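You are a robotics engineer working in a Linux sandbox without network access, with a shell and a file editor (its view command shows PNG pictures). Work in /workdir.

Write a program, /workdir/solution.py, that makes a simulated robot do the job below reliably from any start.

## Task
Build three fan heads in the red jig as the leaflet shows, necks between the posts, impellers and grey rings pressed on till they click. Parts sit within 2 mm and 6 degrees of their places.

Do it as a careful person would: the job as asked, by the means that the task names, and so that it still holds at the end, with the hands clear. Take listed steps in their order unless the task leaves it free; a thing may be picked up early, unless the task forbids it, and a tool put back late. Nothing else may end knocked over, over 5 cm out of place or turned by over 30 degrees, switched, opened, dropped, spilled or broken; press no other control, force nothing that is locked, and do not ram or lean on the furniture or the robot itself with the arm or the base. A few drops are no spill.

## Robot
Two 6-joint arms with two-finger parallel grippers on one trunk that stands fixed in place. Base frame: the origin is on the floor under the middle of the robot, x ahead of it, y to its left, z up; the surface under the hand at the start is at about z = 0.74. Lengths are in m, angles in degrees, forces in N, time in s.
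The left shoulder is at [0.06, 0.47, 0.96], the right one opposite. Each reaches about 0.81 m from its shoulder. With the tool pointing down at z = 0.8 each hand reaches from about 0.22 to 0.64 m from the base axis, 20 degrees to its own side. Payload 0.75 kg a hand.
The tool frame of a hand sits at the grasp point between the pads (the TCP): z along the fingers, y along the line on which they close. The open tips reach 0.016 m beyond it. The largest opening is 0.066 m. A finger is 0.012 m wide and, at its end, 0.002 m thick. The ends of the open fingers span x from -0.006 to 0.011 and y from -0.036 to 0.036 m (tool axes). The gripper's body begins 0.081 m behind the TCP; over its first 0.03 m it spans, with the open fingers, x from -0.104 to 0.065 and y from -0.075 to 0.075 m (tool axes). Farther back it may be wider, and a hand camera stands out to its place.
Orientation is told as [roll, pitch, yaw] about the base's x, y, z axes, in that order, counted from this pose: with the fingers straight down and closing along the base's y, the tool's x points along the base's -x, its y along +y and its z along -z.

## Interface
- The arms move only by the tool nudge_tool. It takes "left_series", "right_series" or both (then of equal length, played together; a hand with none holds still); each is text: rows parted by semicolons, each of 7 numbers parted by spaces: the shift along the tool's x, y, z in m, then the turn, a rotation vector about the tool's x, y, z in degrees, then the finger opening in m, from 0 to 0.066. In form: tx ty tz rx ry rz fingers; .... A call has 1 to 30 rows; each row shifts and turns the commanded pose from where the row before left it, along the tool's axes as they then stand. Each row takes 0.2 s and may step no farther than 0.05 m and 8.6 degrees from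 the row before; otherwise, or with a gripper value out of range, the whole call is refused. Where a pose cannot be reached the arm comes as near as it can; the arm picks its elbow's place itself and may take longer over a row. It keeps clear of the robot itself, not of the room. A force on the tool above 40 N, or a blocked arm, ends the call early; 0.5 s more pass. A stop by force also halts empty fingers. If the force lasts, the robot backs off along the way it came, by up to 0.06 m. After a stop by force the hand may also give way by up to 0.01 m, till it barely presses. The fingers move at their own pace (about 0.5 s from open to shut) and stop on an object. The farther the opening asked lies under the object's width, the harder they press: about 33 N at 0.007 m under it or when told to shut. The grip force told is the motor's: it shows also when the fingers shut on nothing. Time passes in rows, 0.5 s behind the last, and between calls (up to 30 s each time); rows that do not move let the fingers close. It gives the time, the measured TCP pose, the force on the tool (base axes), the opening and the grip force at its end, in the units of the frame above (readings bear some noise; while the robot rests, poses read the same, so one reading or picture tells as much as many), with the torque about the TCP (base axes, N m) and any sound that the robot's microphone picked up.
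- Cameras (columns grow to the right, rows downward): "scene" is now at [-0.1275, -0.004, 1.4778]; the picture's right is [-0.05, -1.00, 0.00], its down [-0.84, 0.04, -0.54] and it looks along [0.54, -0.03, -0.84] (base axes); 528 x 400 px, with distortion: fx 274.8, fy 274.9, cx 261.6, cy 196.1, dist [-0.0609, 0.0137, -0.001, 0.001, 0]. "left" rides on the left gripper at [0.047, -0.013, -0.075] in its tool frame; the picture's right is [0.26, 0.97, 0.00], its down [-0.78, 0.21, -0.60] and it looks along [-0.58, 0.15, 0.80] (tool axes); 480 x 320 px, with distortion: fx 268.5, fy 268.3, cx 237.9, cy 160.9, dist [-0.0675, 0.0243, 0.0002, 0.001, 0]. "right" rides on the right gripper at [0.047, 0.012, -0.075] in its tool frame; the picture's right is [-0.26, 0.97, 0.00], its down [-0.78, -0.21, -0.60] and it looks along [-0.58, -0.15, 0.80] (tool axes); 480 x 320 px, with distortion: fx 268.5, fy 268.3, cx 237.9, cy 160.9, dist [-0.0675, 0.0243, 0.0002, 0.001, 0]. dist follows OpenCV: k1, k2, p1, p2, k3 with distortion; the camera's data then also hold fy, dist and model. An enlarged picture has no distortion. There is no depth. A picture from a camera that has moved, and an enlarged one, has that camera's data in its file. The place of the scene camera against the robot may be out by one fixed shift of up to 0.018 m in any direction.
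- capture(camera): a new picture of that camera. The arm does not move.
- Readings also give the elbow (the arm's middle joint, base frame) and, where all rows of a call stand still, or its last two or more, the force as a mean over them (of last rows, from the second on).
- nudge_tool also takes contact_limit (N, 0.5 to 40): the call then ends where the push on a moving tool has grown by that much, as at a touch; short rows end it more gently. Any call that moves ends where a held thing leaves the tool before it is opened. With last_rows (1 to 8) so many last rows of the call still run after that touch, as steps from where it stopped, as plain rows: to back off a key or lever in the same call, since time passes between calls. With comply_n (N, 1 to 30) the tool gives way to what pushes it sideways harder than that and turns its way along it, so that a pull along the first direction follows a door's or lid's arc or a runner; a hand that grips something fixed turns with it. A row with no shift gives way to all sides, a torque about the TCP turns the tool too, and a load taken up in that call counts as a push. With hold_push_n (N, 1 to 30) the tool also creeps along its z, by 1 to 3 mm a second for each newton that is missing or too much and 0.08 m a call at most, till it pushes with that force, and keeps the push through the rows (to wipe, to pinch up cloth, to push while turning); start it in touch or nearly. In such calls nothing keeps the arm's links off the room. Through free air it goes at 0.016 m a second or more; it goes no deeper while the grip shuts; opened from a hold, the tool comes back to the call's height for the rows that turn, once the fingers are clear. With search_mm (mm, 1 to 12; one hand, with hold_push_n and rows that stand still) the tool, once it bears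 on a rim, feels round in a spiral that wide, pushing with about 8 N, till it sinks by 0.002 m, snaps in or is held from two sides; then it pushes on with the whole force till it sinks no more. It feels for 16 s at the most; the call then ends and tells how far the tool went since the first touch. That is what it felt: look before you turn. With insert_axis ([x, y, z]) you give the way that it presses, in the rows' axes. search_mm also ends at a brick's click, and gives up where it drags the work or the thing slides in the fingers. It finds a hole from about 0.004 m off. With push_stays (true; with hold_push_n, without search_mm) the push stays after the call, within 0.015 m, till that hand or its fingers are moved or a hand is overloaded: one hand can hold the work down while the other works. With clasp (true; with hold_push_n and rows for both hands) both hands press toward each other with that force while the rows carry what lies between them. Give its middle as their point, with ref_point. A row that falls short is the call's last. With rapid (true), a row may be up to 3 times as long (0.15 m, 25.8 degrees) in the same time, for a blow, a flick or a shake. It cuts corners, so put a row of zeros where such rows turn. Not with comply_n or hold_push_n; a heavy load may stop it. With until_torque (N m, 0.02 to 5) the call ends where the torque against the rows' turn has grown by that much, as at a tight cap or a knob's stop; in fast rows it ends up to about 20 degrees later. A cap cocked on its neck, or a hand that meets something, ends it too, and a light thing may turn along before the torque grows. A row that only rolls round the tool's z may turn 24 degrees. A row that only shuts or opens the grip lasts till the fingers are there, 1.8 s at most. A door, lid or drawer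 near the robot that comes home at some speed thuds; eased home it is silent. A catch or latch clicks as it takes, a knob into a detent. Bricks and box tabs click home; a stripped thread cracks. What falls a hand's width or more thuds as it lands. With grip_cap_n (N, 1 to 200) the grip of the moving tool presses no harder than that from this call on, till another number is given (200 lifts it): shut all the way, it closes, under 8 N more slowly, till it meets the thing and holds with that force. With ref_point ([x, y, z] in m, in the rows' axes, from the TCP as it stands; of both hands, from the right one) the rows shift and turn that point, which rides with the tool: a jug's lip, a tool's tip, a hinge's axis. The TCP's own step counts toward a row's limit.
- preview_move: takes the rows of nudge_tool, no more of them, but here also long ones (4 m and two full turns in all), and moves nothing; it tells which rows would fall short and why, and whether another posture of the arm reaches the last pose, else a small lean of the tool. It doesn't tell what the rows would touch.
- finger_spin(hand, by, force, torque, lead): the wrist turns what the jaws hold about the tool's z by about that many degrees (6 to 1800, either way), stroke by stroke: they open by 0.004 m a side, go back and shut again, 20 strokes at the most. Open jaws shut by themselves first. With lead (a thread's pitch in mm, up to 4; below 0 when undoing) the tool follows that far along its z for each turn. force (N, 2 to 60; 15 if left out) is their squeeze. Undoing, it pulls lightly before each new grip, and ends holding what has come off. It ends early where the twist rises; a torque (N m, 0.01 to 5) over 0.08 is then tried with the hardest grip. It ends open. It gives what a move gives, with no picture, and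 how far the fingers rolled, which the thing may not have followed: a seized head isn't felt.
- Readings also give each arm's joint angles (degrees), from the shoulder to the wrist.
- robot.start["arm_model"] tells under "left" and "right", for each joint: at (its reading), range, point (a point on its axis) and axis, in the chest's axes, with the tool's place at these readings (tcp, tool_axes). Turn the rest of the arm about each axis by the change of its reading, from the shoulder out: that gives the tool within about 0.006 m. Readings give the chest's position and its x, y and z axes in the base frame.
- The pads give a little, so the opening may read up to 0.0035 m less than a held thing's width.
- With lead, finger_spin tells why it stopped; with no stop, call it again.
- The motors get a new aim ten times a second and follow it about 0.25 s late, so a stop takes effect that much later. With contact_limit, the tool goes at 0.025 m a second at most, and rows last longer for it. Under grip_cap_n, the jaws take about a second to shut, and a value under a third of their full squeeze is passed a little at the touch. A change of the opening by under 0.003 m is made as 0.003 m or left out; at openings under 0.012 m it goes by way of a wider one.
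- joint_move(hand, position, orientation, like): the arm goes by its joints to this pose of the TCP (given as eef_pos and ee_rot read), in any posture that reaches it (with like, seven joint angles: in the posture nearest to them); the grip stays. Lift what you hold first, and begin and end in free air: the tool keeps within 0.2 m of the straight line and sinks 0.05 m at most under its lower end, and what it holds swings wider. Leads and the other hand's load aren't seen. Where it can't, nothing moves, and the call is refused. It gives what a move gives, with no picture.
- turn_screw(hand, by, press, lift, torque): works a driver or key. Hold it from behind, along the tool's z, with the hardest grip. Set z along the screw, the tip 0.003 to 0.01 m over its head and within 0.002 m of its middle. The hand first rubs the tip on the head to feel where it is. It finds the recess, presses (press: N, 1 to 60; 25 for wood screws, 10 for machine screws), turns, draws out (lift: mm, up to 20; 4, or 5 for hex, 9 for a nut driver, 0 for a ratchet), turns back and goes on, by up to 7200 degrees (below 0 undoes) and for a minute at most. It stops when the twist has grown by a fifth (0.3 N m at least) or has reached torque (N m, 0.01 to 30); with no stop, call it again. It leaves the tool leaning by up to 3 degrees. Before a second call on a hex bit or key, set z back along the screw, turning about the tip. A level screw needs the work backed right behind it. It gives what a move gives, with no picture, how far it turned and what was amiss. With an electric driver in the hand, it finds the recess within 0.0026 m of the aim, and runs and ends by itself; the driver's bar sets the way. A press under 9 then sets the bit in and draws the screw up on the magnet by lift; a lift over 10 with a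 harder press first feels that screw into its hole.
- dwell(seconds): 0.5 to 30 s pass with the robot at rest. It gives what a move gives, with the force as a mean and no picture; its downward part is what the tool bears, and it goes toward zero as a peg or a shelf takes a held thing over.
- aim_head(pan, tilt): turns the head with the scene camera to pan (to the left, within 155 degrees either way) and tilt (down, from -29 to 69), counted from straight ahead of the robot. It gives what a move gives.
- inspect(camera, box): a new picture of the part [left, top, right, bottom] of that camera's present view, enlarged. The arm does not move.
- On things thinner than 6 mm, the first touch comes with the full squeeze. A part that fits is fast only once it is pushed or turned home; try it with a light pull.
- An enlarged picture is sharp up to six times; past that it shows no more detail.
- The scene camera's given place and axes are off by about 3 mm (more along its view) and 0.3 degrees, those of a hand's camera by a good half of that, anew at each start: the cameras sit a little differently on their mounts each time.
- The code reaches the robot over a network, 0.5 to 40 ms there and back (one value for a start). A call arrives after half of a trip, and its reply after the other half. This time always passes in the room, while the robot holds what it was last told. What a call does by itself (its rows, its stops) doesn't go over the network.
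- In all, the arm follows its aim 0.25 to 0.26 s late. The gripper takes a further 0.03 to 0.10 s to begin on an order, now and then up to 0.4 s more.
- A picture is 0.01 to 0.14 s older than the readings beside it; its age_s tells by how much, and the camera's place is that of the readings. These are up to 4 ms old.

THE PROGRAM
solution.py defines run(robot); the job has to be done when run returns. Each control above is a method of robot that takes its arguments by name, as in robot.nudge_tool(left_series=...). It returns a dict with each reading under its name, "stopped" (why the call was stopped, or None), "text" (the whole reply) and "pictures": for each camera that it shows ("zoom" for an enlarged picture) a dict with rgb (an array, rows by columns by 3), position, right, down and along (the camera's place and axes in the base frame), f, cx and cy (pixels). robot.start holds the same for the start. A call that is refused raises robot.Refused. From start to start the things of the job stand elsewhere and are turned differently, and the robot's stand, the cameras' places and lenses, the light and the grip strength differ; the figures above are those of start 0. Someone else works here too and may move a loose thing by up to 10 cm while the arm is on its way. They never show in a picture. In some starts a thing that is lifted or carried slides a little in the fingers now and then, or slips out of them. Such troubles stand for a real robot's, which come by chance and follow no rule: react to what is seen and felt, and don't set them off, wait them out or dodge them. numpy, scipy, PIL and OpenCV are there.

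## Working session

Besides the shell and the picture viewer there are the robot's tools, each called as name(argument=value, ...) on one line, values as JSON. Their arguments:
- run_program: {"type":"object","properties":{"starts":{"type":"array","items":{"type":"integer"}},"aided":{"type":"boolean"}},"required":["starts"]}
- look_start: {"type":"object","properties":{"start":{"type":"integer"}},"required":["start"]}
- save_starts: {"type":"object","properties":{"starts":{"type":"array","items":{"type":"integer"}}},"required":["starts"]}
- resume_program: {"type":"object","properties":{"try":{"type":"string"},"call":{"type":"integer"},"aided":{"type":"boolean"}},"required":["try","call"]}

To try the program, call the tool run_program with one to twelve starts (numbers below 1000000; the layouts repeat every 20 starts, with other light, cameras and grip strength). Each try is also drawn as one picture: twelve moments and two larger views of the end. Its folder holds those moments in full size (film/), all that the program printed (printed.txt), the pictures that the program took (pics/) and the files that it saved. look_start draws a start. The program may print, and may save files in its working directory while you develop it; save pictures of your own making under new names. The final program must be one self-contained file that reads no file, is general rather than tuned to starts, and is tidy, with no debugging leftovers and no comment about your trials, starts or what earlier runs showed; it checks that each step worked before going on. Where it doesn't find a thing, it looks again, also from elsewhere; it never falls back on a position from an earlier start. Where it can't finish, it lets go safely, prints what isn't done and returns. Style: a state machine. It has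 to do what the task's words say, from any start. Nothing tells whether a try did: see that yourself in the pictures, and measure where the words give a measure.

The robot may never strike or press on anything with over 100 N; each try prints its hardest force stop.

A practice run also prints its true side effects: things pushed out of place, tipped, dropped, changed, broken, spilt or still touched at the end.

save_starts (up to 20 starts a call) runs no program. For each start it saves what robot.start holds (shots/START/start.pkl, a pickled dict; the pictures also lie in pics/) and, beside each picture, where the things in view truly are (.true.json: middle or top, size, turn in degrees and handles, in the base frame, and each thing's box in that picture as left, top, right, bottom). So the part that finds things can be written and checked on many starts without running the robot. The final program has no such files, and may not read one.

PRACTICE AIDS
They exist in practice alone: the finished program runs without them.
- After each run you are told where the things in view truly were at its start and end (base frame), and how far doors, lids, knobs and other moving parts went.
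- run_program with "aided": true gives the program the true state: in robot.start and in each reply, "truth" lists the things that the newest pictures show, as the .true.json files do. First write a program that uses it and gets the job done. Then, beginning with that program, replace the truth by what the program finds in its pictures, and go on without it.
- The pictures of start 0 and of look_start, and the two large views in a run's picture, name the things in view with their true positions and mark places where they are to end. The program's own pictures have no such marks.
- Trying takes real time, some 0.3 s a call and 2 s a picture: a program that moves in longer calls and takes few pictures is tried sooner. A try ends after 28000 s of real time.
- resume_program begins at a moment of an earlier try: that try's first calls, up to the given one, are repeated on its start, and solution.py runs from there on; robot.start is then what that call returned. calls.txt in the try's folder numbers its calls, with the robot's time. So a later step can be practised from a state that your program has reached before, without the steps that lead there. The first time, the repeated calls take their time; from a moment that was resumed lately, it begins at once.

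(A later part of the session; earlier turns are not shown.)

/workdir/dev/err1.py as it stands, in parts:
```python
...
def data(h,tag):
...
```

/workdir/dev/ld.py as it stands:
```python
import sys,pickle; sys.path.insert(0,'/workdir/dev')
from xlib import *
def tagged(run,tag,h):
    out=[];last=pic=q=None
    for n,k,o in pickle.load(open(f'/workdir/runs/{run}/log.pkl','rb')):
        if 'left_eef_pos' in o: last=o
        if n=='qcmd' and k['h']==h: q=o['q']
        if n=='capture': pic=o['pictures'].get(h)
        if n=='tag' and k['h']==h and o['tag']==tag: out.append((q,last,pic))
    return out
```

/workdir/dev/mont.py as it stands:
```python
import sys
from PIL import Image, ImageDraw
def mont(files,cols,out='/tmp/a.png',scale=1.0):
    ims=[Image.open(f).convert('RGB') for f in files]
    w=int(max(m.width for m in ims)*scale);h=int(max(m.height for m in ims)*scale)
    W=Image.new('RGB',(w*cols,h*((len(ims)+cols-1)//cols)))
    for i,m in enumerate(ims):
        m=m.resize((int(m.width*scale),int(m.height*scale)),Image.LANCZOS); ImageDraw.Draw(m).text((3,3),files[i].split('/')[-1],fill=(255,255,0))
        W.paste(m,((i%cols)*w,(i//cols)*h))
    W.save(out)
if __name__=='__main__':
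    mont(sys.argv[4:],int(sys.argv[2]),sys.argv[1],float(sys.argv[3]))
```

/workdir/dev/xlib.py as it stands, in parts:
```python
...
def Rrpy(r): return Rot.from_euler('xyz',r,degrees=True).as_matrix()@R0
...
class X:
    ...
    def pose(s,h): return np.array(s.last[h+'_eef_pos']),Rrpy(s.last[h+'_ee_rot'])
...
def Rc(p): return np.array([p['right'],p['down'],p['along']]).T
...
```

View /tmp/a.png

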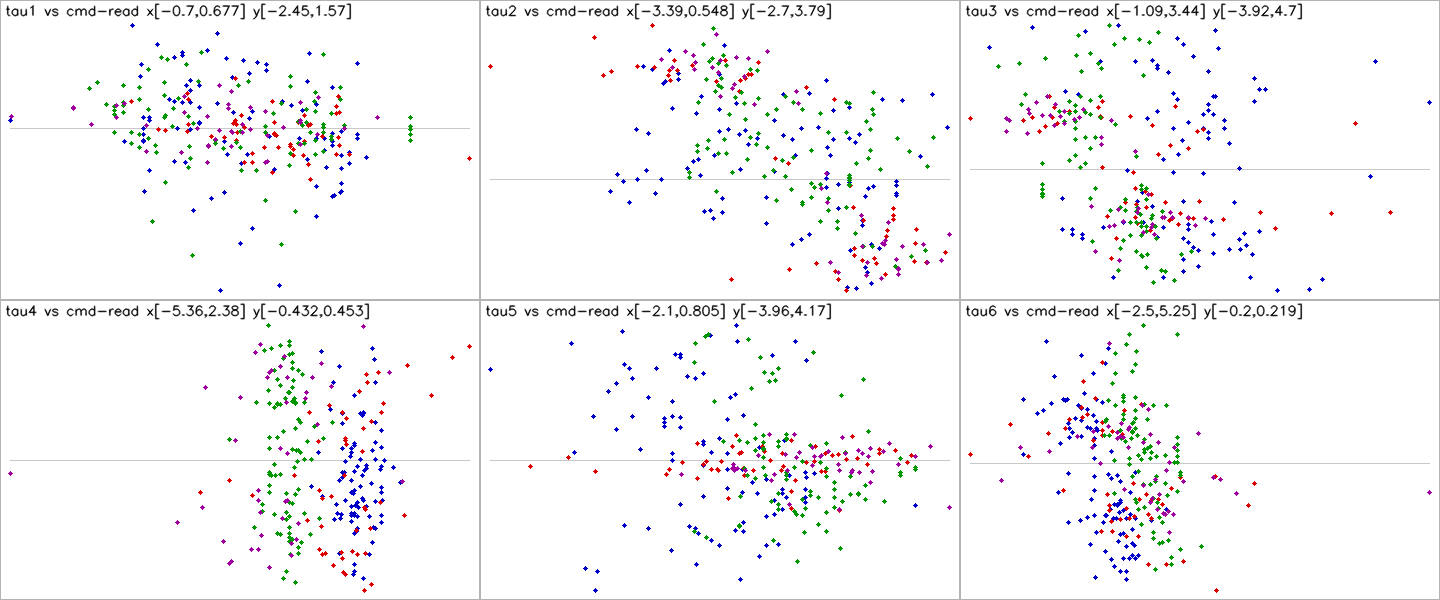

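```bash
cd /workdir/dev; python3 - <<'E'
import pickle,numpy as np
L=pickle.load(open('/workdir/runs/009_start0/log.pkl','rb')); c=0
for i,(n,k,o) in enumerate(L):
    if n=='inspect' and k['camera']=='left':
        for n,k,o in L[i-1:i+1]:
            print(n,k,{a:b for a,b in o.items() if a not in('pictures','truth')}); 
            for a,p in o['pictures'].items(): print(a,{x:y for x,y in p.items() if x!='rgb'},p['rgb'].shape)
        break
print([k for k in L[0][2]]); print(L[0][2]['truth'][:2])
E
head -30 ../runs/009_start0/calls.txt | cut -c1-150; ls -la --time-style=full-iso ../runs/009_start0 | sort -k7 | awk '{print $7,$9}' | sed -n '2,4p;$p'; cat e4.py
```

```text
capture {'camera': 'left'} {'stopped': None, 'text': 'taken', 'taken': ''}
left {'position': array([0.405 , 0.1994, 0.8872]), 'right': array([ 0.3452,  0.9379, -0.0335]), 'down': array([ 0.7072, -0.2366,  0.6663]), 'along': array([ 0.617 , -0.2538, -0.7449]), 'f': 268.5, 'cx': 237.9, 'cy': 160.9, 'fy': 268.3, 'dist': array([-0.0675,  0.0243,  0.0002,  0.001 ,  0.    ]), 'model': 'radial', 'age_s': 0.044} (320, 480, 3)
inspect {'camera': 'left', 'box': [141, 60, 350, 200]} {'stopped': None, 'text': '2.25 times; it has an f, cx and cy of its own', '2.25 times; it has an f, cx and cy of its own': ''}
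zoom {'position': array([0.405 , 0.1994, 0.8872]), 'right': array([ 0.3452,  0.9379, -0.0335]), 'down': array([ 0.7072, -0.2366,  0.6663]), 'along': array([ 0.617 , -0.2538, -0.7449]), 'f': 603.0, 'cx': 222.6, 'cy': 231.1, 'age_s': 0.05} (320, 480, 3)
['stopped', 'text', 't', 'left_eef_pos', 'left_ee_rot', 'left_wrist_force', 'left_torque', 'left_width', 'left_gripper_force', 'left_joint angles', 'left_elbow', 'right_eef_pos', 'right_ee_rot', 'right_wrist_force', 'right_torque', 'right_width', 'right_gripper_force', 'right_joint angles', 'right_elbow', 'chest position', 'chest axes', 'head pan, tilt', 'truth', 'pictures', 'arm_model']
[{'name': 'rear grille', 'centre': [0.57, 0.167, 0.752], 'size': [0.056, 0.056, 0.017], 'yaw': -80.0, 'tilt': 0, 'foot_top_z': [0.744, 0.761]}, {'name': 'small motor', 'centre': [0.528, -0.301, 0.758], 'size': [0.018, 0.018, 0.029], 'yaw': 22.0, 'tilt': 0, 'foot_top_z': [0.744, 0.773]}]
1 1.1 s aim_head
2 3.5 s nudge_tool
3 6.4 s nudge_tool
4 13.0 s nudge_tool
5 15.7 s nudge_tool
6 15.7 s capture
7 15.8 s inspect
8 15.9 s inspect
9 19.2 s nudge_tool
10 19.2 s capture
11 19.3 s inspect
12 19.4 s inspect
13 22.7 s nudge_tool
14 22.7 s capture
15 22.8 s inspect
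16 22.9 s inspect
17 26.2 s nudge_tool
18 26.2 s capture
19 26.3 s inspect
20 26.4 s inspect
21 31.9 s nudge_tool
22 34.2 s nudge_tool
23 34.3 s capture
24 34.3 s inspect
25 35.4 s nudge_tool
26 37.9 s nudge_tool
27 37.9 s capture
28 38.0 s inspect
29 39.0 s nudge_tool
30 42.5 s nudge_tool
00:00:00.000000000 calls.txt
00:00:00.000000000 film.png
21:05:48.422783579 ..
21:08:13.302788874 .
def run(robot):
    x=X(robot); rng=np.random.default_rng(0)
    J=np.array([0.597,-0.060,0.75])
    x.call('aim_head',pan=0,tilt=45)
    park={h:ik(h,np.array([0.3,0.47*s,1.0]),R0) for h,s in(('left',1),('right',-1))}
    for h in park: qgo(x,h,park[h])
    p=snap(x,'scene','scene'); zoom(x,'scene',J,6,'sj',p)
    for h,s in (('left',1),('right',-1)):
        for w in (0.066,0.05,0.035,0.02,0.012,0.066):
            qgo(x,h,qof(x,h),w=w,hold=3); p=snap(x,h,f'f{h}{int(w*1000)}'); x.log.append(('tag',{'h':h},{'tag':'finger'}))
        n=0
        while n<30:
            B=n>=8
            P=J+[rng.uniform(-0.14,0.02),s*rng.uniform(0.03,0.13),rng.uniform(0.065,0.14)]
            R=lean(heading(h,P)+s*(rng.uniform(10,45) if B else rng.uniform(-20,40)),rng.uniform(15,42) if B else rng.uniform(0,30),180 if B else 0)
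            if not ok(h,P,R): continue
            c=P+R@[0.047,0,-0.075]; d=R@[-0.58,0.15*s,0.8]; g=c+d*(0.75-c[2])/d[2]
            if abs(g[0]-J[0]+0.01)>0.05: continue
            q=ik(h,P,R); via=[]
            if n in (0,8): via=[ik(h,P+[-0.08,0,0.1],R)]
            if n==8: via=[ik(h,x.cmd[h][0]+[-0.08,0,0.1],x.cmd[h][1])]+via
            qgo(x,h,via+[q],hold=2); snap(x,h,f'c{h}{n:02d}'); x.log.append(('tag',{'h':h},{'tag':'calib'})); n+=1
        P=J+[-0.02,s*0.095,0.08]; R=lean(heading(h,P)+s*25,33,180); q0=ik(h,P,R); print(h,np.degrees(q0))
        qgo(x,h,q0,hold=2)
        for a in list(range(0,13))+list(range(11,-13,-1))+list(range(-11,5)):
            qgo(x,h,q0+np.radians(0.15*a)*np.array([0.5,0.5,1,1,1,1])); snap(x,h,'tmp'); x.log.append(('tag',{'h':h},{'tag':'fric'}))
        qgo(x,h,[ik(h,P+[-0.1,0,0.1],R),park[h]])
    x.save()
```

```bash
mkdir -p /workdir/src; cd /workdir/src; cat > a_geometry.py <<'E'
import cv2
import numpy as np
from scipy.ndimage import gaussian_filter1d
from scipy.optimize import least_squares, lsq_linear
from scipy.spatial import ConvexHull
from scipy.spatial.transform import Rotation

UP = np.array([0.0, 0.0, 1.0])


# ---------------------------------------------------------------- geometry

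def rotation(x=0.0, y=0.0, z=0.0):
    """Matrix of a rotation vector."""
    return cv2.Rodrigues(np.radians([x, y, z]))[0]


def wrapped(angle):
    return (angle + 180.0) % 360.0 - 180.0


def unit(v):
    return v / (np.linalg.norm(v, axis=-1, keepdims=True) + 1e-12)


class Pose:
    """A place and a turn; `a @ b` chains poses or carries points."""

    def __init__(self, p=(0, 0, 0), R=np.eye(3)):
        self.p, self.R = np.array(p, float), R

    def __matmul__(self, other):
        if isinstance(other, Pose):
            return Pose(self @ other.p, self.R @ other.R)
        return np.asarray(other, float) @ self.R.T + self.p

    def inverse(self):
        return Pose(-self.p @ self.R, self.R.T)

    def moved(self, step):
        """Shifted by step[:3] and turned about its own origin by step[3:], in the outer axes."""
        return Pose(self.p + step[:3], rotation(*step[3:]) @ self.R)

    def step_to(self, other):
        turn = Rotation.from_matrix(other.R @ self.R.T).as_rotvec(degrees=True)
        return np.r_[other.p - self.p, turn]

    @property
    def tilt(self):
        return np.degrees(np.arccos(np.clip(self.R[2, 2], -1, 1)))

    @property
    def yaw(self):
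        return np.degrees(np.arctan2(self.R[1, 0] - self.R[0, 1], self.R[0, 0] + self.R[1, 1]))


class Tube:
    """A solid ring about the z axis."""

    def __init__(self, inner, outer, bottom, top):
        self.inner, self.outer, self.bottom, self.top = inner or -99.0, outer, bottom, top

    def distance(self, points):
        r, z = np.hypot(points[..., 0], points[..., 1]), points[..., 2]
        return np.maximum(np.maximum(r - self.outer, self.inner - r), np.maximum(z - self.top, self.bottom - z))

    def blocks(self, eye, points, margin):
        """Which sight lines from the points to the eye pass through the solid, grown by margin."""
        ray = eye - points + 1e-9
        ends = (np.array([[self.bottom - margin], [self.top + margin]]) - points[:, 2]) / ray[:, 2]
        first, last = np.clip(np.sort(ends, axis=0), 0, 1)
        nearest = -(points[:, :2] * ray[:, :2]).sum(1) / (ray[:, :2] ** 2).sum(1)
        r = [np.hypot(*(points[:, :2] + t[:, None] * ray[:, :2]).T)
             for t in (np.clip(nearest, first, last), first, last)]
        return (last > first) & (r[0] < self.outer + margin) & (np.maximum(r[1], r[2]) > self.inner - margin)


class Hull:
    """The convex solid round some corners."""

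    def __init__(self, corners):
        planes = np.unique(ConvexHull(corners).equations.round(6), axis=0)
        self.normals, self.offsets = planes[:, :3], planes[:, 3]

    def distance(self, points):
        return (points @ self.normals.T + self.offsets).max(-1)

    def blocks(self, eye, points, margin):
        outside = points @ self.normals.T + self.offsets - margin
        rate = (eye - points) @ self.normals.T + 1e-9
        crossing = -outside / rate
        first = np.where(rate < 0, crossing, 0).max(1).clip(0)
        return first < np.where(rate > 0, crossing, 1).min(1).clip(None, 1)


def box(xs, ys, zs):
    return Hull([(x, y, z) for x in xs for y in ys for z in zs])


# An edge is a table with a row for each sample point.  CONTRAST is the change of colour on crossing
# it to the left of its direction (zero: any change).  It shows only to an eye toward which FACE
# points by a cosine of LEAST or more.
POINT, TANGENT, CONTRAST, FACE, LEAST = slice(0, 3), slice(3, 6), slice(6, 9), slice(9, 12), 12
BRIGHT, RED, BLUE, ANY = unit(np.array([[1.0, 1, 1], [1, -1, 0], [-1, 0, 1], [0, 0, 0]]))


def curve(points, contrast, wall=0, least=0.1):
    """An edge through the points.  With wall=1 (-1) the wall on its right (left) must face the eye."""
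    points = np.asarray(points, float)
    tangents = unit(np.gradient(points, axis=0))
    face = wall * np.cross(tangents, UP) if wall else np.tile(UP, (len(points), 1))
    return np.c_[points, tangents, np.tile(contrast, (len(points), 1)), face, np.full(len(points), least)]


def circle(r, z, contrast, at=(0, 0), **sight):
    angles = np.linspace(0, 2 * np.pi, int(24 + 2.4 * r), endpoint=False)
    return curve(np.c_[at[0] + r * np.cos(angles), at[1] + r * np.sin(angles), z + 0 * angles], contrast, **sight)


def line(a, b, contrast, spacing=2.5, **sight):
    count = max(3, int(np.linalg.norm(np.subtract(a, b)) / spacing))
    return curve(np.linspace(a, b, count + 2)[1:-1], contrast, **sight)


def carried(edges, pose):
    edges = edges.copy()
    edges[:, POINT] = pose @ edges[:, POINT]
    edges[:, TANGENT] = edges[:, TANGENT] @ pose.R.T
    edges[:, FACE] = edges[:, FACE] @ pose.R.T
    return edges


class Shape:
    """Solids, which hide things and stand in the way, and the edges by which the shape is seen."""

    def __init__(self, solids, edges):
        self.solids, self.edges = solids, np.vstack(edges)

    def distance(self, pose, points):
        local = pose.inverse() @ points
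        return np.min([solid.distance(local) for solid in self.solids], axis=0)

    def hides(self, pose, eye, points, margin):
        back = pose.inverse()
        eye, points = back @ eye, back @ points
        return np.any([solid.blocks(eye, points, margin) for solid in self.solids], axis=0)
E
cd ../runs/006_start0; python3 ../../dev/mont.py /tmp/a.png 3 1 fleft66.png fleft50.png fleft20.png fright66.png fright35.png fright12.png
```

```text
(no output)
```

View /tmp/a.png

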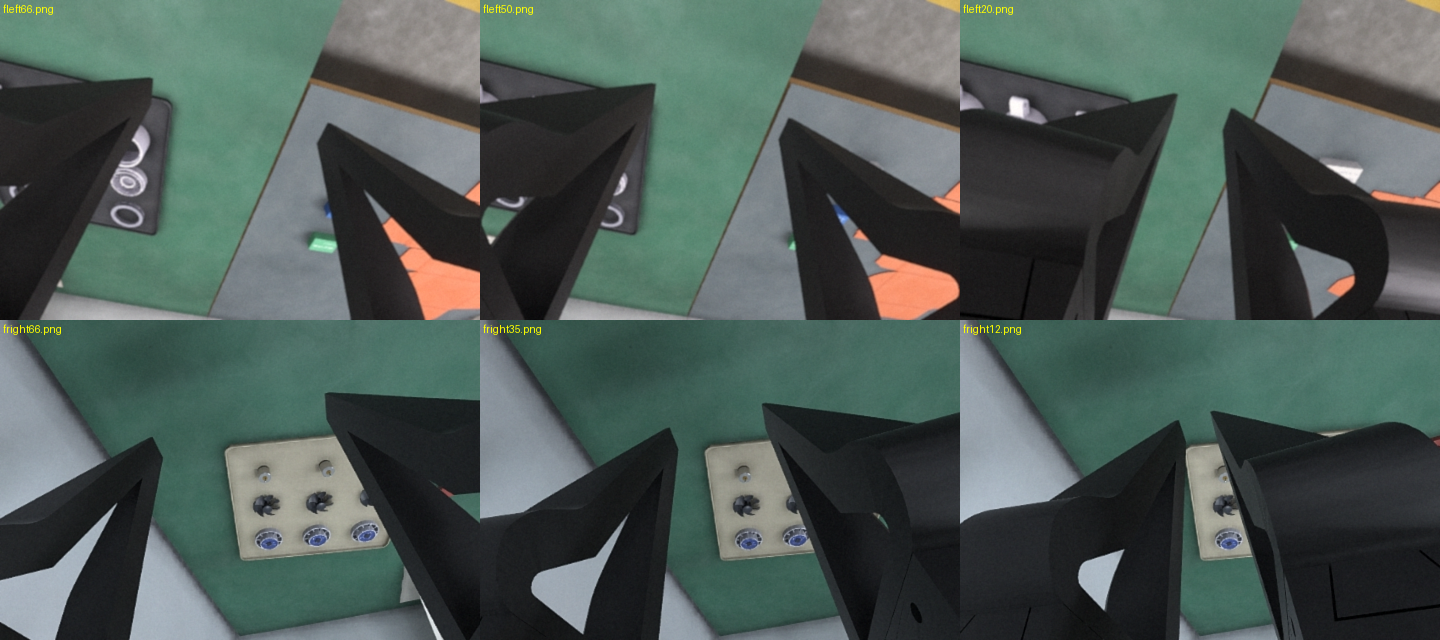

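```bash
cd /workdir/src; cat > c_vision.py <<'E'


# ---------------------------------------------------------------- vision

class Picture:
    """A picture with its lens and the pose of its camera in the world."""

    def __init__(self, data, camera):
        self.rgb = data["rgb"].astype(np.float32)
        self.size = np.array(self.rgb.shape[1::-1])
        self.focal = np.array([data["f"], data.get("fy", data["f"])])
        self.centre = np.array([data["cx"], data["cy"]])
        self.distortion = data.get("dist", np.zeros(5))
        self.camera = camera

    def project(self, points):
        local = (np.asarray(points, float) - self.camera.p) @ self.camera.R
        x, y = (np.clip(local[..., i] / np.maximum(local[..., 2], 1.0), -1.5, 1.5) for i in (0, 1))
        k1, k2, p1, p2 = self.distortion[:4]
        r2 = x * x + y * y
        gain = 1 + k1 * r2 + k2 * r2 * r2
        return self.centre + self.focal * np.stack([x * gain + 2 * p1 * x * y + p2 * (r2 + 2 * x * x),
                                                    y * gain + 2 * p2 * x * y + p1 * (r2 + 2 * y * y)], -1)

    def contains(self, pixels, border=4):
        return ((pixels > border) & (pixels < self.size - 1 - border)).all(-1)

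    def scale(self, point):
        """Pixels to a millimetre at that point."""
        return self.focal[0] / max((point - self.camera.p) @ self.camera.R[:, 2], 1.0)

    def trace(self, edges, pose):
        """Pixels of the edge samples, and the directions to their left."""
        pixels = self.project(pose @ edges[:, POINT])
        along = unit(self.project(pose @ (edges[:, POINT] + 0.01 * edges[:, TANGENT])) - pixels)
        return pixels, along[:, ::-1] * [1, -1]

    def visible(self, shape, pose, others=()):
        """The samples of the shape's edges that nothing known hides from this camera."""
        edges, eye = carried(shape.edges, pose), self.camera.p
        points = edges[:, POINT]
        seen = (unit(eye - points) * edges[:, FACE]).sum(1) > edges[:, LEAST]
        seen &= self.contains(self.project(points))
        for other, where, margin in [(shape, pose, -0.3)] + [(*thing, 1.0) for thing in others]:
            if other.solids and seen.any():
                seen[seen] = ~other.hides(where, eye, points[seen], margin)
        return shape.edges[seen]

    def find_edges(self, pixels, normals, contrast, reach):
        """Offset along each normal to the likeliest edge of the expected contrast, and its strength."""
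        steps = np.arange(-reach - 3, reach + 3.1, 0.5)
        lines = pixels[:, None] + steps[:, None] * normals[:, None]
        sideways = normals[:, None, ::-1] * [1, -1]
        colours = np.mean([sample(self.rgb, lines + k * sideways) for k in (-1.3, 0, 1.3)], axis=0)
        response = answer(2 * gaussian_filter1d(colours, 1.5, axis=1, order=1), contrast[:, None])
        before, here, after = response[:, :-2], response[:, 1:-1], response[:, 2:]
        steps = steps[1:-1]
        merit = here * (here >= before) * (here > after) * (np.abs(steps) <= reach) * np.exp(-(steps / reach) ** 2)
        best = np.arange(len(pixels)), merit.argmax(1)
        bend = np.minimum(before[best] - 2 * here[best] + after[best], -1e-6)
        offsets = steps[best[1]] + np.clip(0.25 * (before[best] - after[best]) / bend, -0.5, 0.5)
        return offsets, here[best] * (merit[best] > 0) * self.contains(pixels, 2)

    def search(self, edges, poses, radius):
        """The best of the poses, with the shift in the picture, up to radius, that lays its edges on the picture's."""
        stride = max(1.0, radius / 20)
        blurred = cv2.GaussianBlur(self.rgb, (0, 0), 0.6 + 0.5 * stride)
        slopes = np.stack([cv2.Sobel(blurred, -1, 1, 0), cv2.Sobel(blurred, -1, 0, 1)], -1) * stride / 8
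        slopes[[0, -1]] = slopes[:, [0, -1]] = 0
        shifts = np.mgrid[-radius:radius + 0.1:stride, -radius:radius + 0.1:stride].reshape(2, -1).T
        edges = edges[::max(1, len(edges) // 150)]
        results = []
        for pose in poses:
            pixels, normals = self.trace(edges, pose)
            u, v = np.clip(np.rint(pixels + shifts[:, None]).astype(int), 0, self.size - 1).transpose(2, 0, 1)
            response = answer(np.einsum("snck,nk->snc", slopes[v, u], normals), edges[:, CONTRAST])
            scores = (response / (np.abs(response) + 10)).mean(1)
            results.append((scores.max(), pose, shifts[scores.argmax()]))
        return max(results, key=lambda result: result[0])[1:]


def sample(image, pixels):
    return cv2.remap(image, pixels.astype(np.float32), None, cv2.INTER_LINEAR, borderMode=cv2.BORDER_REPLICATE)


def answer(slopes, contrast):
    """How strongly slopes of colour show the expected contrast."""
    return np.where(contrast.any(-1), (slopes * contrast).sum(-1), np.linalg.norm(slopes, axis=-1))


class Fit:
    """The pose that lays a shape's edges on those in a picture.

    doubt: how far the guess may be out (three shifts, three turns about the world's axes).
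    radius: how far to search round the guess, and round each of the other starts.
    match: the share of the edge samples in view that lie on an edge of the picture.
    """

    def __init__(self, picture, shape, guess, doubt, others=(), radius=0.0, starts=()):
        self.picture, self.guess, self.doubt = picture, guess, np.array(doubt, float)
        self.pose, self.match, self.count = guess, 0.0, 0
        edges = picture.visible(shape, guess, others)
        if len(edges) < 12:
            return
        scale = picture.scale(guess.p)
        if radius:
            self.pose, shift = picture.search(edges, [guess, *starts], radius * scale)
            pixels, normals = picture.trace(edges, self.pose)
            self.adjust(edges, pixels + shift, normals, np.ones(len(edges)), 20.0)
        for reach in (max(2.5, 1.3 * scale), max(2.0, 0.8 * scale), max(1.5, 0.5 * scale)):
            edges = picture.visible(shape, self.pose, others)
            if len(edges) < 12:
                return
            pixels, normals = picture.trace(edges, self.pose)
            offsets, strength = picture.find_edges(pixels, normals, edges[:, CONTRAST], reach)
            misses = self.adjust(edges, pixels + offsets[:, None] * normals, normals,
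                                 np.clip(strength / 3 - 0.3, 0, 1.5), reach / 4)
        self.edges, self.count = edges, len(edges)
        self.agrees = (np.abs(misses) < max(0.7, 0.2 * scale)) & (strength > 2)
        self.match = self.agrees.mean()

    def adjust(self, edges, targets, normals, weights, spread):
        """Robust Gauss-Newton steps toward the found edges; returns the misses in pixels."""
        def misses(pose):
            return ((self.picture.project(pose @ edges[:, POINT]) - targets) * normals).sum(1)

        for _ in range(4):
            miss = misses(self.pose)
            slopes = np.transpose([misses(self.pose.moved(step)) - miss for step in 1e-3 * np.eye(6)]) / 1e-3
            weighted = slopes.T * weights / (1 + (miss / spread) ** 2)
            self.firmness = weighted @ slopes
            pull = weighted @ miss + self.guess.step_to(self.pose) / self.doubt ** 2
            self.pose = self.pose.moved(-np.linalg.solve(self.firmness + np.diag(self.doubt ** -2.0), pull))
        return misses(self.pose)
E
cd ../dev; cat > dl.py <<'E'
import sys,pickle,glob; sys.path.insert(0,'/workdir/dev')
for f in sorted(glob.glob('/workdir/src/[a-m]_*.py')): exec(compile(open(f).read(),f,'exec'))
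np.set_printoptions(linewidth=200,suppress=True,precision=2)
def draw(pic,items,k=2,gain=1.0):
    im=cv2.convertScaleAbs(cv2.resize(pic.rgb[...,::-1],None,fx=k,fy=k,interpolation=cv2.INTER_CUBIC).clip(0,255),alpha=gain)
    for it in items:
        if isinstance(it,tuple): E,pose=it; good=np.ones(len(E),bool)
        elif it.count: E,pose,good=it.edges,it.pose,it.agrees
        else: continue
        for u,g in zip(pic.project(pose@E[:,POINT]),good): cv2.circle(im,tuple(np.round(((u+.5)*k-.5)*16).astype(int)),16 if k<2 else 22,(0,255,0) if g else (0,0,255),-1,cv2.LINE_AA,4)
    return im
def sheet(ims,cols,out='/tmp/a.png'):
    h=max(i.shape[0] for i in ims); w=max(i.shape[1] for i in ims); W=np.zeros((h*((len(ims)+cols-1)//cols),w*cols,3),np.uint8)
    for n,i in enumerate(ims): W[n//cols*h:n//cols*h+i.shape[0],n%cols*w:n%cols*w+i.shape[1]]=i
    cv2.imwrite(out,W)
def shape_ba(make,g0,sg,obs,reaches=(6,4,3,2,2)):
    """obs: list of [picture,pose,doubt,args]; make(g,*args)->Shape"""
    g=np.array(g0,float); g0=g.copy(); sg=np.array(sg,float); G=[o[1] for o in obs]
    for reach in reaches:
        M=[]
        for pic,pose,d,a in obs:
            S=make(g,*a); S.edges=np.c_[S.edges,np.arange(len(S.edges))]; E=pic.visible(S,pose); u,n=pic.trace(E,pose); off,st=pic.find_edges(u,n,E[:,CONTRAST],reach)
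            M.append((E[:,-1].astype(int),u+off[:,None]*n,n,np.sqrt(np.clip(st/3-.3,0,1.5))))
        def res(x):
            r=[(x[:len(g)]-g0)/sg]
            for i,((pic,_,d,a),(ix,t,n,w)) in enumerate(zip(obs,M)):
                s=x[len(g)+6*i:][:6]; m=((pic.project(G[i].moved(s)@make(x[:len(g)],*a).edges[ix][:,POINT])-t)*n).sum(1)
                c=reach/4; r+=[w*np.sign(m)*c*np.sqrt(np.log1p((m/c)**2)),s/d]
            return np.concatenate(r)
        x=least_squares(res,np.r_[g,np.concatenate([a.step_to(o[1]) for a,o in zip(G,obs)])],diff_step=None,max_nfev=8).x; g=x[:len(g)]
        for i,o in enumerate(obs): o[1]=G[i].moved(x[len(g)+6*i:][:6])
        print(reach,g)
    print(x[len(g):].reshape(-1,6))
    return g
E
cat > fing.py <<'E'
from dl import *
import ld, prof
def make(g,w):
    x0,x1,z,t,a0,a1,bi,bo,dw=g; E=[]
    for s in(-1,1):
        P=lambda x,y,d:(x,s*(w/2+dw+y),z-d)
        for A,B,n in((P(x1,t,0),P(x1+a1*30,t+bo*30,30),20),(P(x0,0,0),P(x1,0,0),8),(P(x0-a0*45,bi*45,45),P(x0,0,0),25)):
            e=curve(np.linspace(A,B,n+2)[1:-1],s*BRIGHT,least=-2); E.append(e)
    return Shape([],E)
obs=[]
for h in('left','right'):
    for q,o,p in ld.tagged('006_start0','finger',h)[:2]+ld.tagged('006_start0','calib',h)[10:13]:
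        Rr=ld.Rrpy(o[h+'_ee_rot']); rd=Pose(1000*np.array(o[h+'_eef_pos']),Rr); cam=Pose(1000*p['position'],Rotation.from_matrix(ld.Rc(p)).as_matrix())
        a,b,c=prof.CAL[h]; m=Pose(b,rotation(*c))@rd.inverse()@cam
        obs.append([Picture(p,m),Pose(),np.array([.5,.5,.5,.05,.05,.05]),(1000*o[h+'_width'],)]); print(o[h+'_width'],end=' ')
g0=[-3.2,8.2,16,1.7,.4,.2,.087,.46,0]
g=shape_ba(make,g0,[1,1,.3,.5,.02,.02,.02,.03,.5],obs,(12,8,5,3,2))
sheet([draw(o[0],[(make(g,*o[3]).edges,o[1])],1.5,1.5) for o in (obs[0],obs[2],obs[6],obs[8])],2)
E
python3 fing.py
```

```text
0.066 0.0499 0.066 0.066 0.066 0.066 0.0499 0.0655 0.0655 0.0655 12 [-1.52  8.08 16.14  2.78  0.36  0.19  0.1   0.48 -0.07]
8 [-1.62  8.1  16.16  2.75  0.36  0.19  0.1   0.47 -0.08]
5 [-1.61  8.1  16.15  2.79  0.36  0.19  0.1   0.47 -0.07]
3 [-1.62  8.1  16.14  2.78  0.36  0.19  0.1   0.48 -0.06]
2 [-1.62  8.12 16.14  2.73  0.36  0.19  0.1   0.48 -0.06]
[[-1.04  0.2  -0.96 -0.01  0.    0.04]
 [-0.9   0.11 -1.03 -0.01 -0.    0.02]
 [ 1.62 -0.71 -0.04 -0.01 -0.    0.03]
 [ 1.34 -0.41 -0.21 -0.   -0.    0.02]
 [ 1.44 -0.07  0.   -0.   -0.    0.01]
 [-0.01 -0.39  0.91 -0.   -0.    0.  ]
 [ 0.01 -0.35  0.53 -0.01 -0.    0.02]
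 [-0.63  0.36  0.58  0.01  0.   -0.02]
 [-0.58  0.59  0.3  -0.01 -0.    0.01]
 [-0.88  0.29  0.32  0.    0.   -0.02]]
```

View /tmp/a.png

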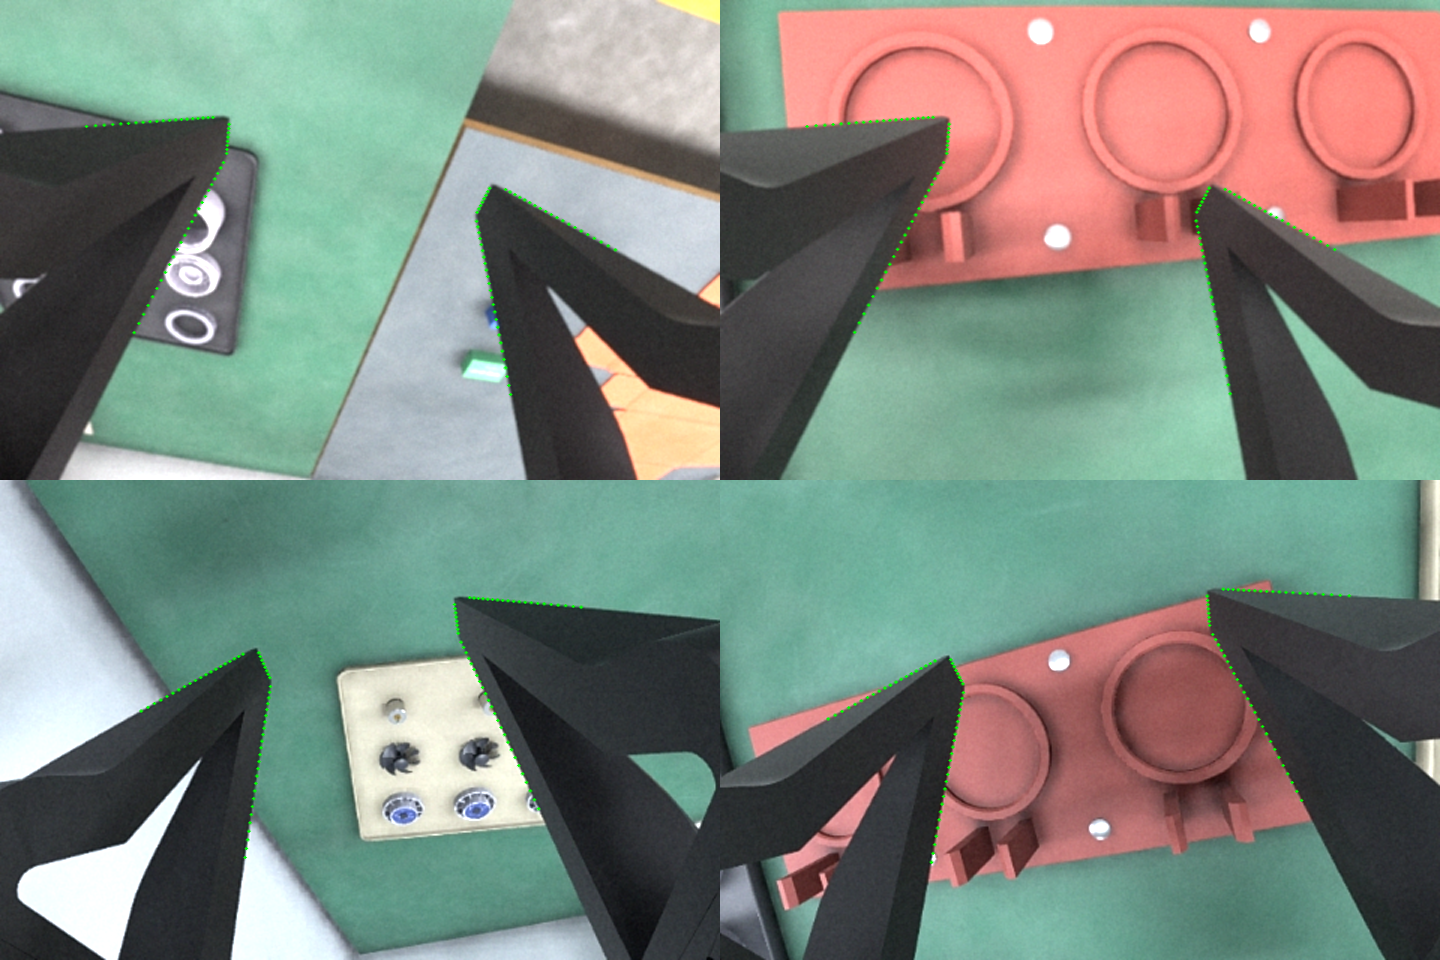

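```bash
cd /workdir/dev; python3 - <<'E'
from dl import *
import ld
for h in('left','right'):
    L=pickle.load(open('/workdir/runs/006_start0/log.pkl','rb')); s=L[0][2]; m0=None
    for q,o,p in [(0,s,s['pictures'][h])]+ld.tagged('006_start0','finger',h)[:2]+ld.tagged('006_start0','calib',h)[4:14]+ld.tagged('006_start0','fric',h)[4:7]:
        Rr=ld.Rrpy(o[h+'_ee_rot']); rd=Pose(1000*np.array(o[h+'_eef_pos']),Rr); cam=Pose(1000*p['position'],Rotation.from_matrix(ld.Rc(p)).as_matrix())
        m=rd.inverse()@cam; m0=m0 or m; print(h,m.p,m0.step_to(m),o[h+'_joint angles'])
E
```

```text
left [ 45.69 -12.61 -75.7 ] [0. 0. 0. 0. 0. 0.] [51.9, 17.1, 0.0, 69.4, 0.1, 94.9, 51.6]
left [ 45.8  -12.14 -75.92] [ 0.12  0.48 -0.22 -0.02  0.02  0.08] [-0.3, -21.1, 0.0, 123.0, 0.9, 78.6, -0.4]
left [ 45.97 -12.23 -75.74] [ 0.29  0.38 -0.04 -0.02 -0.03  0.08] [-0.3, -21.3, 0.0, 123.2, 0.9, 78.3, -0.4]
left [ 46.2  -11.2  -75.52] [ 0.52  1.42  0.18 -0.05 -0.09  0.06] [44.4, 42.5, 0.0, 74.0, 6.7, 39.4, -13.7]
left [ 45.85 -12.08 -75.29] [ 0.16  0.54  0.41 -0.   -0.05  0.04] [49.1, 41.9, 0.0, 67.1, -7.7, 55.7, 24.1]
left [ 46.2  -11.4  -75.77] [ 0.52  1.22 -0.07 -0.03 -0.06  0.08] [45.2, 51.4, 0.0, 54.4, -1.0, 62.5, 6.4]
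left [ 46.59 -11.4  -76.1 ] [ 0.9   1.21 -0.4   0.   -0.03  0.08] [42.5, 51.5, 0.0, 54.3, 4.0, 65.2, -22.0]
left [ 48.49 -12.75 -75.04] [ 2.8  -0.14  0.66 -0.04 -0.03  0.05] [44.4, 59.1, 0.0, 36.0, -29.4, 54.0, -132.1]
left [ 48.39 -13.05 -75.18] [ 2.7  -0.44  0.52 -0.04 -0.1   0.08] [43.4, 53.6, 0.0, 49.0, -16.6, 52.3, -145.8]
left [ 48.57 -13.12 -75.14] [ 2.89 -0.5   0.56 -0.06 -0.01  0.05] [49.9, 62.1, 0.0, 40.2, -25.7, 49.2, -135.1]
left [ 48.35 -12.88 -75.28] [ 2.66 -0.26  0.43 -0.04 -0.09  0.01] [46.4, 62.2, 0.0, 36.4, -20.9, 59.1, -135.9]
left [ 48.4  -12.46 -75.01] [ 2.71  0.16  0.69 -0.02 -0.06  0.04] [53.9, 60.1, 0.0, 36.3, -34.7, 60.8, -119.6]
left [ 48.41 -12.48 -75.17] [ 2.73  0.14  0.53  0.03 -0.03  0.04] [46.3, 58.5, 0.0, 49.6, -27.5, 47.3, -129.1]
left [ 48.32 -12.94 -75.2 ] [ 2.64 -0.32  0.5  -0.06 -0.02  0.05] [44.6, 58.9, 0.0, 44.2, -20.8, 50.4, -141.4]
left [ 48.22 -13.1  -75.15] [ 2.53 -0.48  0.55  0.   -0.04  0.06] [44.6, 58.9, 0.0, 44.6, -21.3, 50.2, -141.4]
left [ 48.53 -13.07 -74.79] [ 2.84 -0.45  0.91 -0.02 -0.1   0.03] [44.5, 59.0, 0.0, 44.6, -21.2, 50.7, -141.6]
right [ 47.5   12.19 -74.64] [0. 0. 0. 0. 0. 0.] [50.4, 8.1, 0.0, 83.7, 0.1, 89.4, 50.1]
right [ 47.21  12.05 -74.44] [-0.29 -0.14  0.21  0.07 -0.02  0.06] [-0.5, -21.1, 0.0, 123.6, 1.0, 77.7, -1.0]
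right [ 47.08  12.05 -74.62] [-0.42 -0.14  0.03  0.06  0.06  0.06] [-0.5, -21.1, 0.0, 123.6, 1.0, 77.7, -1.0]
right [ 48.02  12.31 -74.87] [ 0.52  0.12 -0.23 -0.06 -0.   -0.03] [39.6, 31.4, 0.0, 86.9, 2.5, 41.9, -5.8]
right [ 47.68  12.5  -74.84] [ 0.18  0.31 -0.2  -0.02  0.04  0.01] [39.7, 41.1, 0.0, 63.4, 2.4, 66.0, -12.2]
right [ 47.89  12.27 -74.63] [ 0.39  0.08  0.01  0.03  0.1  -0.01] [37.3, 35.2, 0.0, 84.3, 7.8, 47.6, -26.4]
right [ 47.82  12.36 -74.47] [ 0.32  0.17  0.17 -0.03  0.01  0.02] [36.9, 46.4, 0.0, 59.2, 0.8, 71.9, -6.6]
right [ 46.59  12.88 -74.88] [-0.9   0.69 -0.24  0.07  0.04  0.  ] [33.6, 38.3, 0.0, 78.8, -20.4, 39.1, -139.0]
right [ 46.58  12.54 -75.01] [-0.92  0.35 -0.36 -0.02 -0.    0.02] [31.4, 38.6, 0.0, 78.8, -16.1, 28.9, -154.0]
right [ 46.45  12.66 -74.67] [-1.05  0.47 -0.02  0.03  0.04 -0.02] [33.9, 46.4, 0.0, 67.8, -21.2, 50.0, -124.8]
right [ 46.55  12.97 -74.9 ] [-0.94  0.78 -0.26  0.03 -0.02  0.06] [37.0, 50.4, 0.0, 57.8, -25.8, 47.2, -129.7]
right [ 46.21  12.57 -74.98] [-1.29  0.38 -0.33  0.03  0.03 -0.02] [36.2, 42.9, 0.0, 67.7, -25.7, 41.6, -134.7]
right [ 46.29  12.82 -74.9 ] [-1.21  0.63 -0.25 -0.   -0.02  0.03] [42.2, 57.6, 0.0, 41.6, -33.9, 58.8, -118.1]
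right [ 46.54  12.66 -75.09] [-0.96  0.47 -0.44 -0.   -0.04  0.04] [36.6, 43.6, 0.0, 76.6, -27.0, 36.0, -130.7]
right [ 46.58  12.46 -74.86] [-0.91  0.27 -0.21 -0.03 -0.03 -0.  ] [36.8, 43.6, 0.0, 76.6, -26.9, 36.2, -130.3]
right [ 46.59  12.52 -74.65] [-0.91  0.33 -0.    0.02  0.03  0.06] [36.8, 43.6, 0.0, 76.9, -26.6, 36.5, -130.1]
```

```bash
cd /workdir/dev; cat > fing2.py <<'E'
from dl import *
import ld
def make(g,w):
    x0,x1,z,t,a0,a1,bi,bo,dw=g; E=[]
    for s in(-1,1):
        P=lambda x,y,d:(x,s*(w/2+dw+y),z-d)
        for A,B,n in((P(x1,t,0),P(x1+a1*30,t+bo*30,30),20),(P(x0,0,0),P(x1,0,0),8),(P(x0-a0*45,bi*45,45),P(x0,0,0),25)):
            e=curve(np.linspace(A,B,n+2)[1:-1],s*BRIGHT,least=-2); E.append(e)
    return Shape([],E)
g=[-1.62,8.12,16.14,2.73,0.36,0.19,0.1,0.48,-0.06]
for h,sg in(('left',-1),('right',1)):
    S=[pickle.load(open(f'/workdir/shots/{i}/start.pkl','rb')) for i in range(20)]
    M=[Pose(1000*np.array(o[h+'_eef_pos']),ld.Rrpy(o[h+'_ee_rot'])).inverse()@Pose(1000*o['pictures'][h]['position'],Rotation.from_matrix(ld.Rc(o['pictures'][h])).as_matrix()) for o in S]
    m0=Pose(np.mean([m.p for m in M],0),Rotation.from_matrix([m.R for m in M]).mean().as_matrix()); print(h,m0.p,Rotation.from_matrix(m0.R).as_euler('ZXZ',degrees=True),m0.R.round(4).tolist()); R=[]
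    for o,m in zip(S,M):
        f=Fit(Picture(o['pictures'][h],m0),make(g,66),Pose(),[3,3,3,.01,.01,.01],radius=5); R.append(np.r_[m0.step_to(m),f.pose.p,f.match])
    R=np.array(R); print(R[:8]); print(R.mean(0),R.std(0)); print(np.corrcoef(R[:,:9].T)[6:,:6])
E
python3 fing2.py
```

```text
left [ 47.1  -12.54 -75.81] [-104.84   36.62  179.99] [[0.2562, -0.7758, -0.5767], [0.9666, 0.2057, 0.1527], [0.0001, -0.5965, 0.8026]]
[[-1.41 -0.08  0.1   0.02  0.03 -0.08  0.4  -0.03 -1.54  0.99]
 [-1.29  0.57  0.14 -0.01  0.03 -0.03  2.61 -1.25 -0.29  0.96]
 [ 0.55  0.23  0.17  0.    0.04 -0.09 -1.48 -0.45 -1.24  0.94]
 [ 0.73 -1.02  0.12  0.08 -0.05  0.06  1.01  0.55  1.5   0.98]
 [-1.25 -0.1  -0.02 -0.    0.14  0.04  1.19  1.17 -1.48  0.96]
 [ 0.22  1.04 -0.11  0.12  0.   -0.02 -0.18  1.16  1.2   0.95]
 [-0.79 -0.76 -0.12 -0.04 -0.08 -0.01  1.54 -2.08 -0.9   0.92]
 [ 0.08  1.58 -0.    0.04 -0.1   0.04 -2.03  0.9   0.04  0.98]]
[-0.    0.    0.   -0.    0.    0.    0.08 -0.1  -0.6   0.96] [0.96 0.88 0.14 0.06 0.07 0.06 1.31 1.02 1.01 0.04]
[[-0.17 -0.27  0.31 -0.09 -0.03 -0.23]
 [ 0.03  0.12  0.15  0.13  0.2   0.17]
 [ 0.07 -0.04 -0.14  0.42 -0.22  0.17]]
right [ 47.2   12.42 -74.61] [-75.17  36.62 180.  ] [[-0.2559, -0.7759, -0.5766], [0.9667, -0.2054, -0.1526], [0.0, -0.5965, 0.8026]]
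[[ 0.3  -0.23 -0.04 -0.01 -0.03 -0.07  1.35  0.93  1.97  1.  ]
 [ 0.27 -0.36 -0.04  0.06  0.04 -0.05  1.16 -0.23  3.23  1.  ]
 [ 0.07  0.02  0.03  0.08 -0.01 -0.04 -2.67 -0.58  4.23  0.93]
 [-0.05  0.16 -0.02  0.03  0.03  0.07  1.62  0.77  0.33  0.99]
 [-0.01 -0.03  0.16  0.02  0.15  0.01  0.58  1.15 -0.06  0.99]
 [-0.31 -0.16  0.13  0.1  -0.02 -0.03  1.47  0.92  1.32  0.98]
 [ 0.43  0.17 -0.1  -0.07 -0.    0.04  1.41  1.52 -1.47  0.91]
 [-0.63 -0.24 -0.03 -0.01 -0.1   0.04  0.1  -1.31  2.51  0.97]]
[-0.    0.   -0.   -0.   -0.    0.    0.49  0.01  1.25  0.97] [0.32 0.3  0.16 0.04 0.07 0.06 1.3  0.92 1.47 0.04]
[[ 0.3  -0.16 -0.22  0.18  0.09 -0.09]
 [ 0.26  0.28  0.43 -0.11  0.1  -0.04]
 [ 0.08 -0.14  0.14  0.18 -0.45 -0.22]]
```

```bash
cd /workdir/dev; python3 - <<'E'
from dl import *
import ld
for h,sg in(('left',-1),('right',1)):
    pm=np.array([47,sg*12.45,-75]); al=unit(np.array([0,0,-9.6])-pm); rt=unit(np.cross(UP,al))*-1; M=Pose(pm,np.c_[rt,np.cross(al,rt),al]); print(M.R.round(4).tolist())
    L=pickle.load(open('/workdir/runs/006_start0/log.pkl','rb')); s=L[0][2]; R=[]
    for q,o,p in [(0,s,s['pictures'][h])]+ld.tagged('006_start0','finger',h)[:2]+ld.tagged('006_start0','calib',h)+ld.tagged('006_start0','fric',h)[4:17]:
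        Rr=ld.Rrpy(o[h+'_ee_rot']); rd=Pose(1000*np.array(o[h+'_eef_pos']),Rr); cam=Pose(1000*p['position'],Rotation.from_matrix(ld.Rc(p)).as_matrix())
        R.append(rd.step_to(cam@M.inverse()))
    R=np.array(R); print(R[0],R[1:11].mean(0),R[1:11].std(0),'\n',R[11:33].mean(0),R[11:33].std(0),'\n',R[33:].mean(0),R[33:].std(0))
E
```

```text
[[0.2561, -0.7758, -0.5767], [0.9667, 0.2055, 0.1528], [-0.0, -0.5966, 0.8025]]
[ 1.26 -0.15  0.65 -0.03  0.03  0.1 ] [ 1.15  0.27  0.86 -0.02  0.01  0.04] [0.11 0.2  0.14 0.02 0.03 0.02] 
 [ 1.11  0.16  0.86 -0.02  0.02  0.05] [0.12 0.15 0.12 0.02 0.03 0.04] 
 [ 1.17  0.17  0.86 -0.02  0.02  0.05] [0.11 0.14 0.14 0.02 0.03 0.04]
[[-0.2561, -0.7758, -0.5767], [0.9667, -0.2055, -0.1528], [-0.0, -0.5966, 0.8025]]
[-0.46 -0.18 -0.33  0.01 -0.02  0.09] [-0.49 -0.42 -0.47 -0.03  0.01  0.06] [0.22 0.17 0.14 0.04 0.02 0.04] 
 [-0.43 -0.37 -0.45 -0.03  0.01  0.06] [0.14 0.11 0.16 0.03 0.02 0.03] 
 [-0.41 -0.36 -0.42 -0.02  0.04  0.07] [0.14 0.17 0.16 0.02 0.04 0.03]
```

```bash
cd /workdir/dev
cat > blade.py <<'E'
from dl import *
import fit0
O=pickle.load(open('prof2.pkl','rb'))
def pics(n):
    V,C=O[n]; return [Picture(v.p,Pose(1000*(v.o-C),v.R)) for v in V]
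def make(g):
    E=[circle(g[0],15,ANY)]
    u=np.linspace(0.12,0.92,9); s=np.linspace(0.08,0.92,9)
    lead=np.c_[8+(g[1]-8)*u,g[2]*(1-u)+g[3]*u*(1-u),g[4]*(1-u)+g[5]*u]
    trail=np.c_[8+(g[6]-8)*u,g[7]*(1-u)+g[8]*u+g[9]*u*(1-u),g[10]*(1-u)+g[11]*u]
    rim=np.c_[g[6]*(1-s)+g[1]*s+g[12]*s*(1-s),g[8]*(1-s),g[11]*(1-s)+g[5]*s+g[13]*s*(1-s)]
    for k in range(7):
        for c,w in((trail,.85),(rim,0.1),(lead[::-1],.85)):
            a=np.radians(c[:,1]+360/7*k); E.append(curve(np.c_[c[:,0]*np.cos(a),c[:,0]*np.sin(a),c[:,2]],-BRIGHT,least=w))
    return Shape([Tube(0,8,0,15)],E)
if __name__=='__main__':
    g0=[7.9,20.9,-17,-20,9,10,21.3,-57,-45.5,-8,1,0.5,3.5,0]
    obs=[[p,Pose(R=rotation(0,0,119)),np.array([.3,.3,.3,.2,.2,3]),()] for p in pics('imp')]
    g=shape_ba(make,g0,[.2,.5,5,10,2,2,.5,5,3,10,2,2,1,4],obs,(10,7,5,3,2))
    sheet([draw(o[0],[(o[0].visible(make(g),o[1]),o[1])],1.6,1.3) for o in obs],2)
E
python3 blade.py
```

```text
10 [  7.91  20.86 -20.42 -14.5   10.32  11.03  20.97 -53.96 -46.58 -17.03   1.9    1.85   6.58  -0.83]
7 [  7.89  20.77 -19.93 -14.71  10.49  10.71  20.99 -53.66 -46.41 -17.03   1.8    1.61   6.83  -0.2 ]
5 [  7.89  20.79 -19.89 -14.68  10.5   10.71  20.97 -54.02 -46.49 -16.11   1.81   1.62   6.82   0.02]
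3 [  7.89  20.8  -19.81 -15.04  10.53  10.76  20.98 -54.52 -46.6  -15.1    1.9    1.57   6.72   0.41]
2 [  7.89  20.8  -19.69 -15.54  10.51  10.93  21.02 -54.87 -46.64 -14.43   1.85   1.57   6.52   0.14]
[[-0.34  0.18  0.19 -0.37 -0.04  3.64]
 [ 0.   -0.05  0.1   0.14 -0.1  -0.82]
 [-0.    0.16 -0.2   0.17 -0.02  1.27]
 [ 0.2  -0.   -0.28  0.09 -0.25  1.24]]
```

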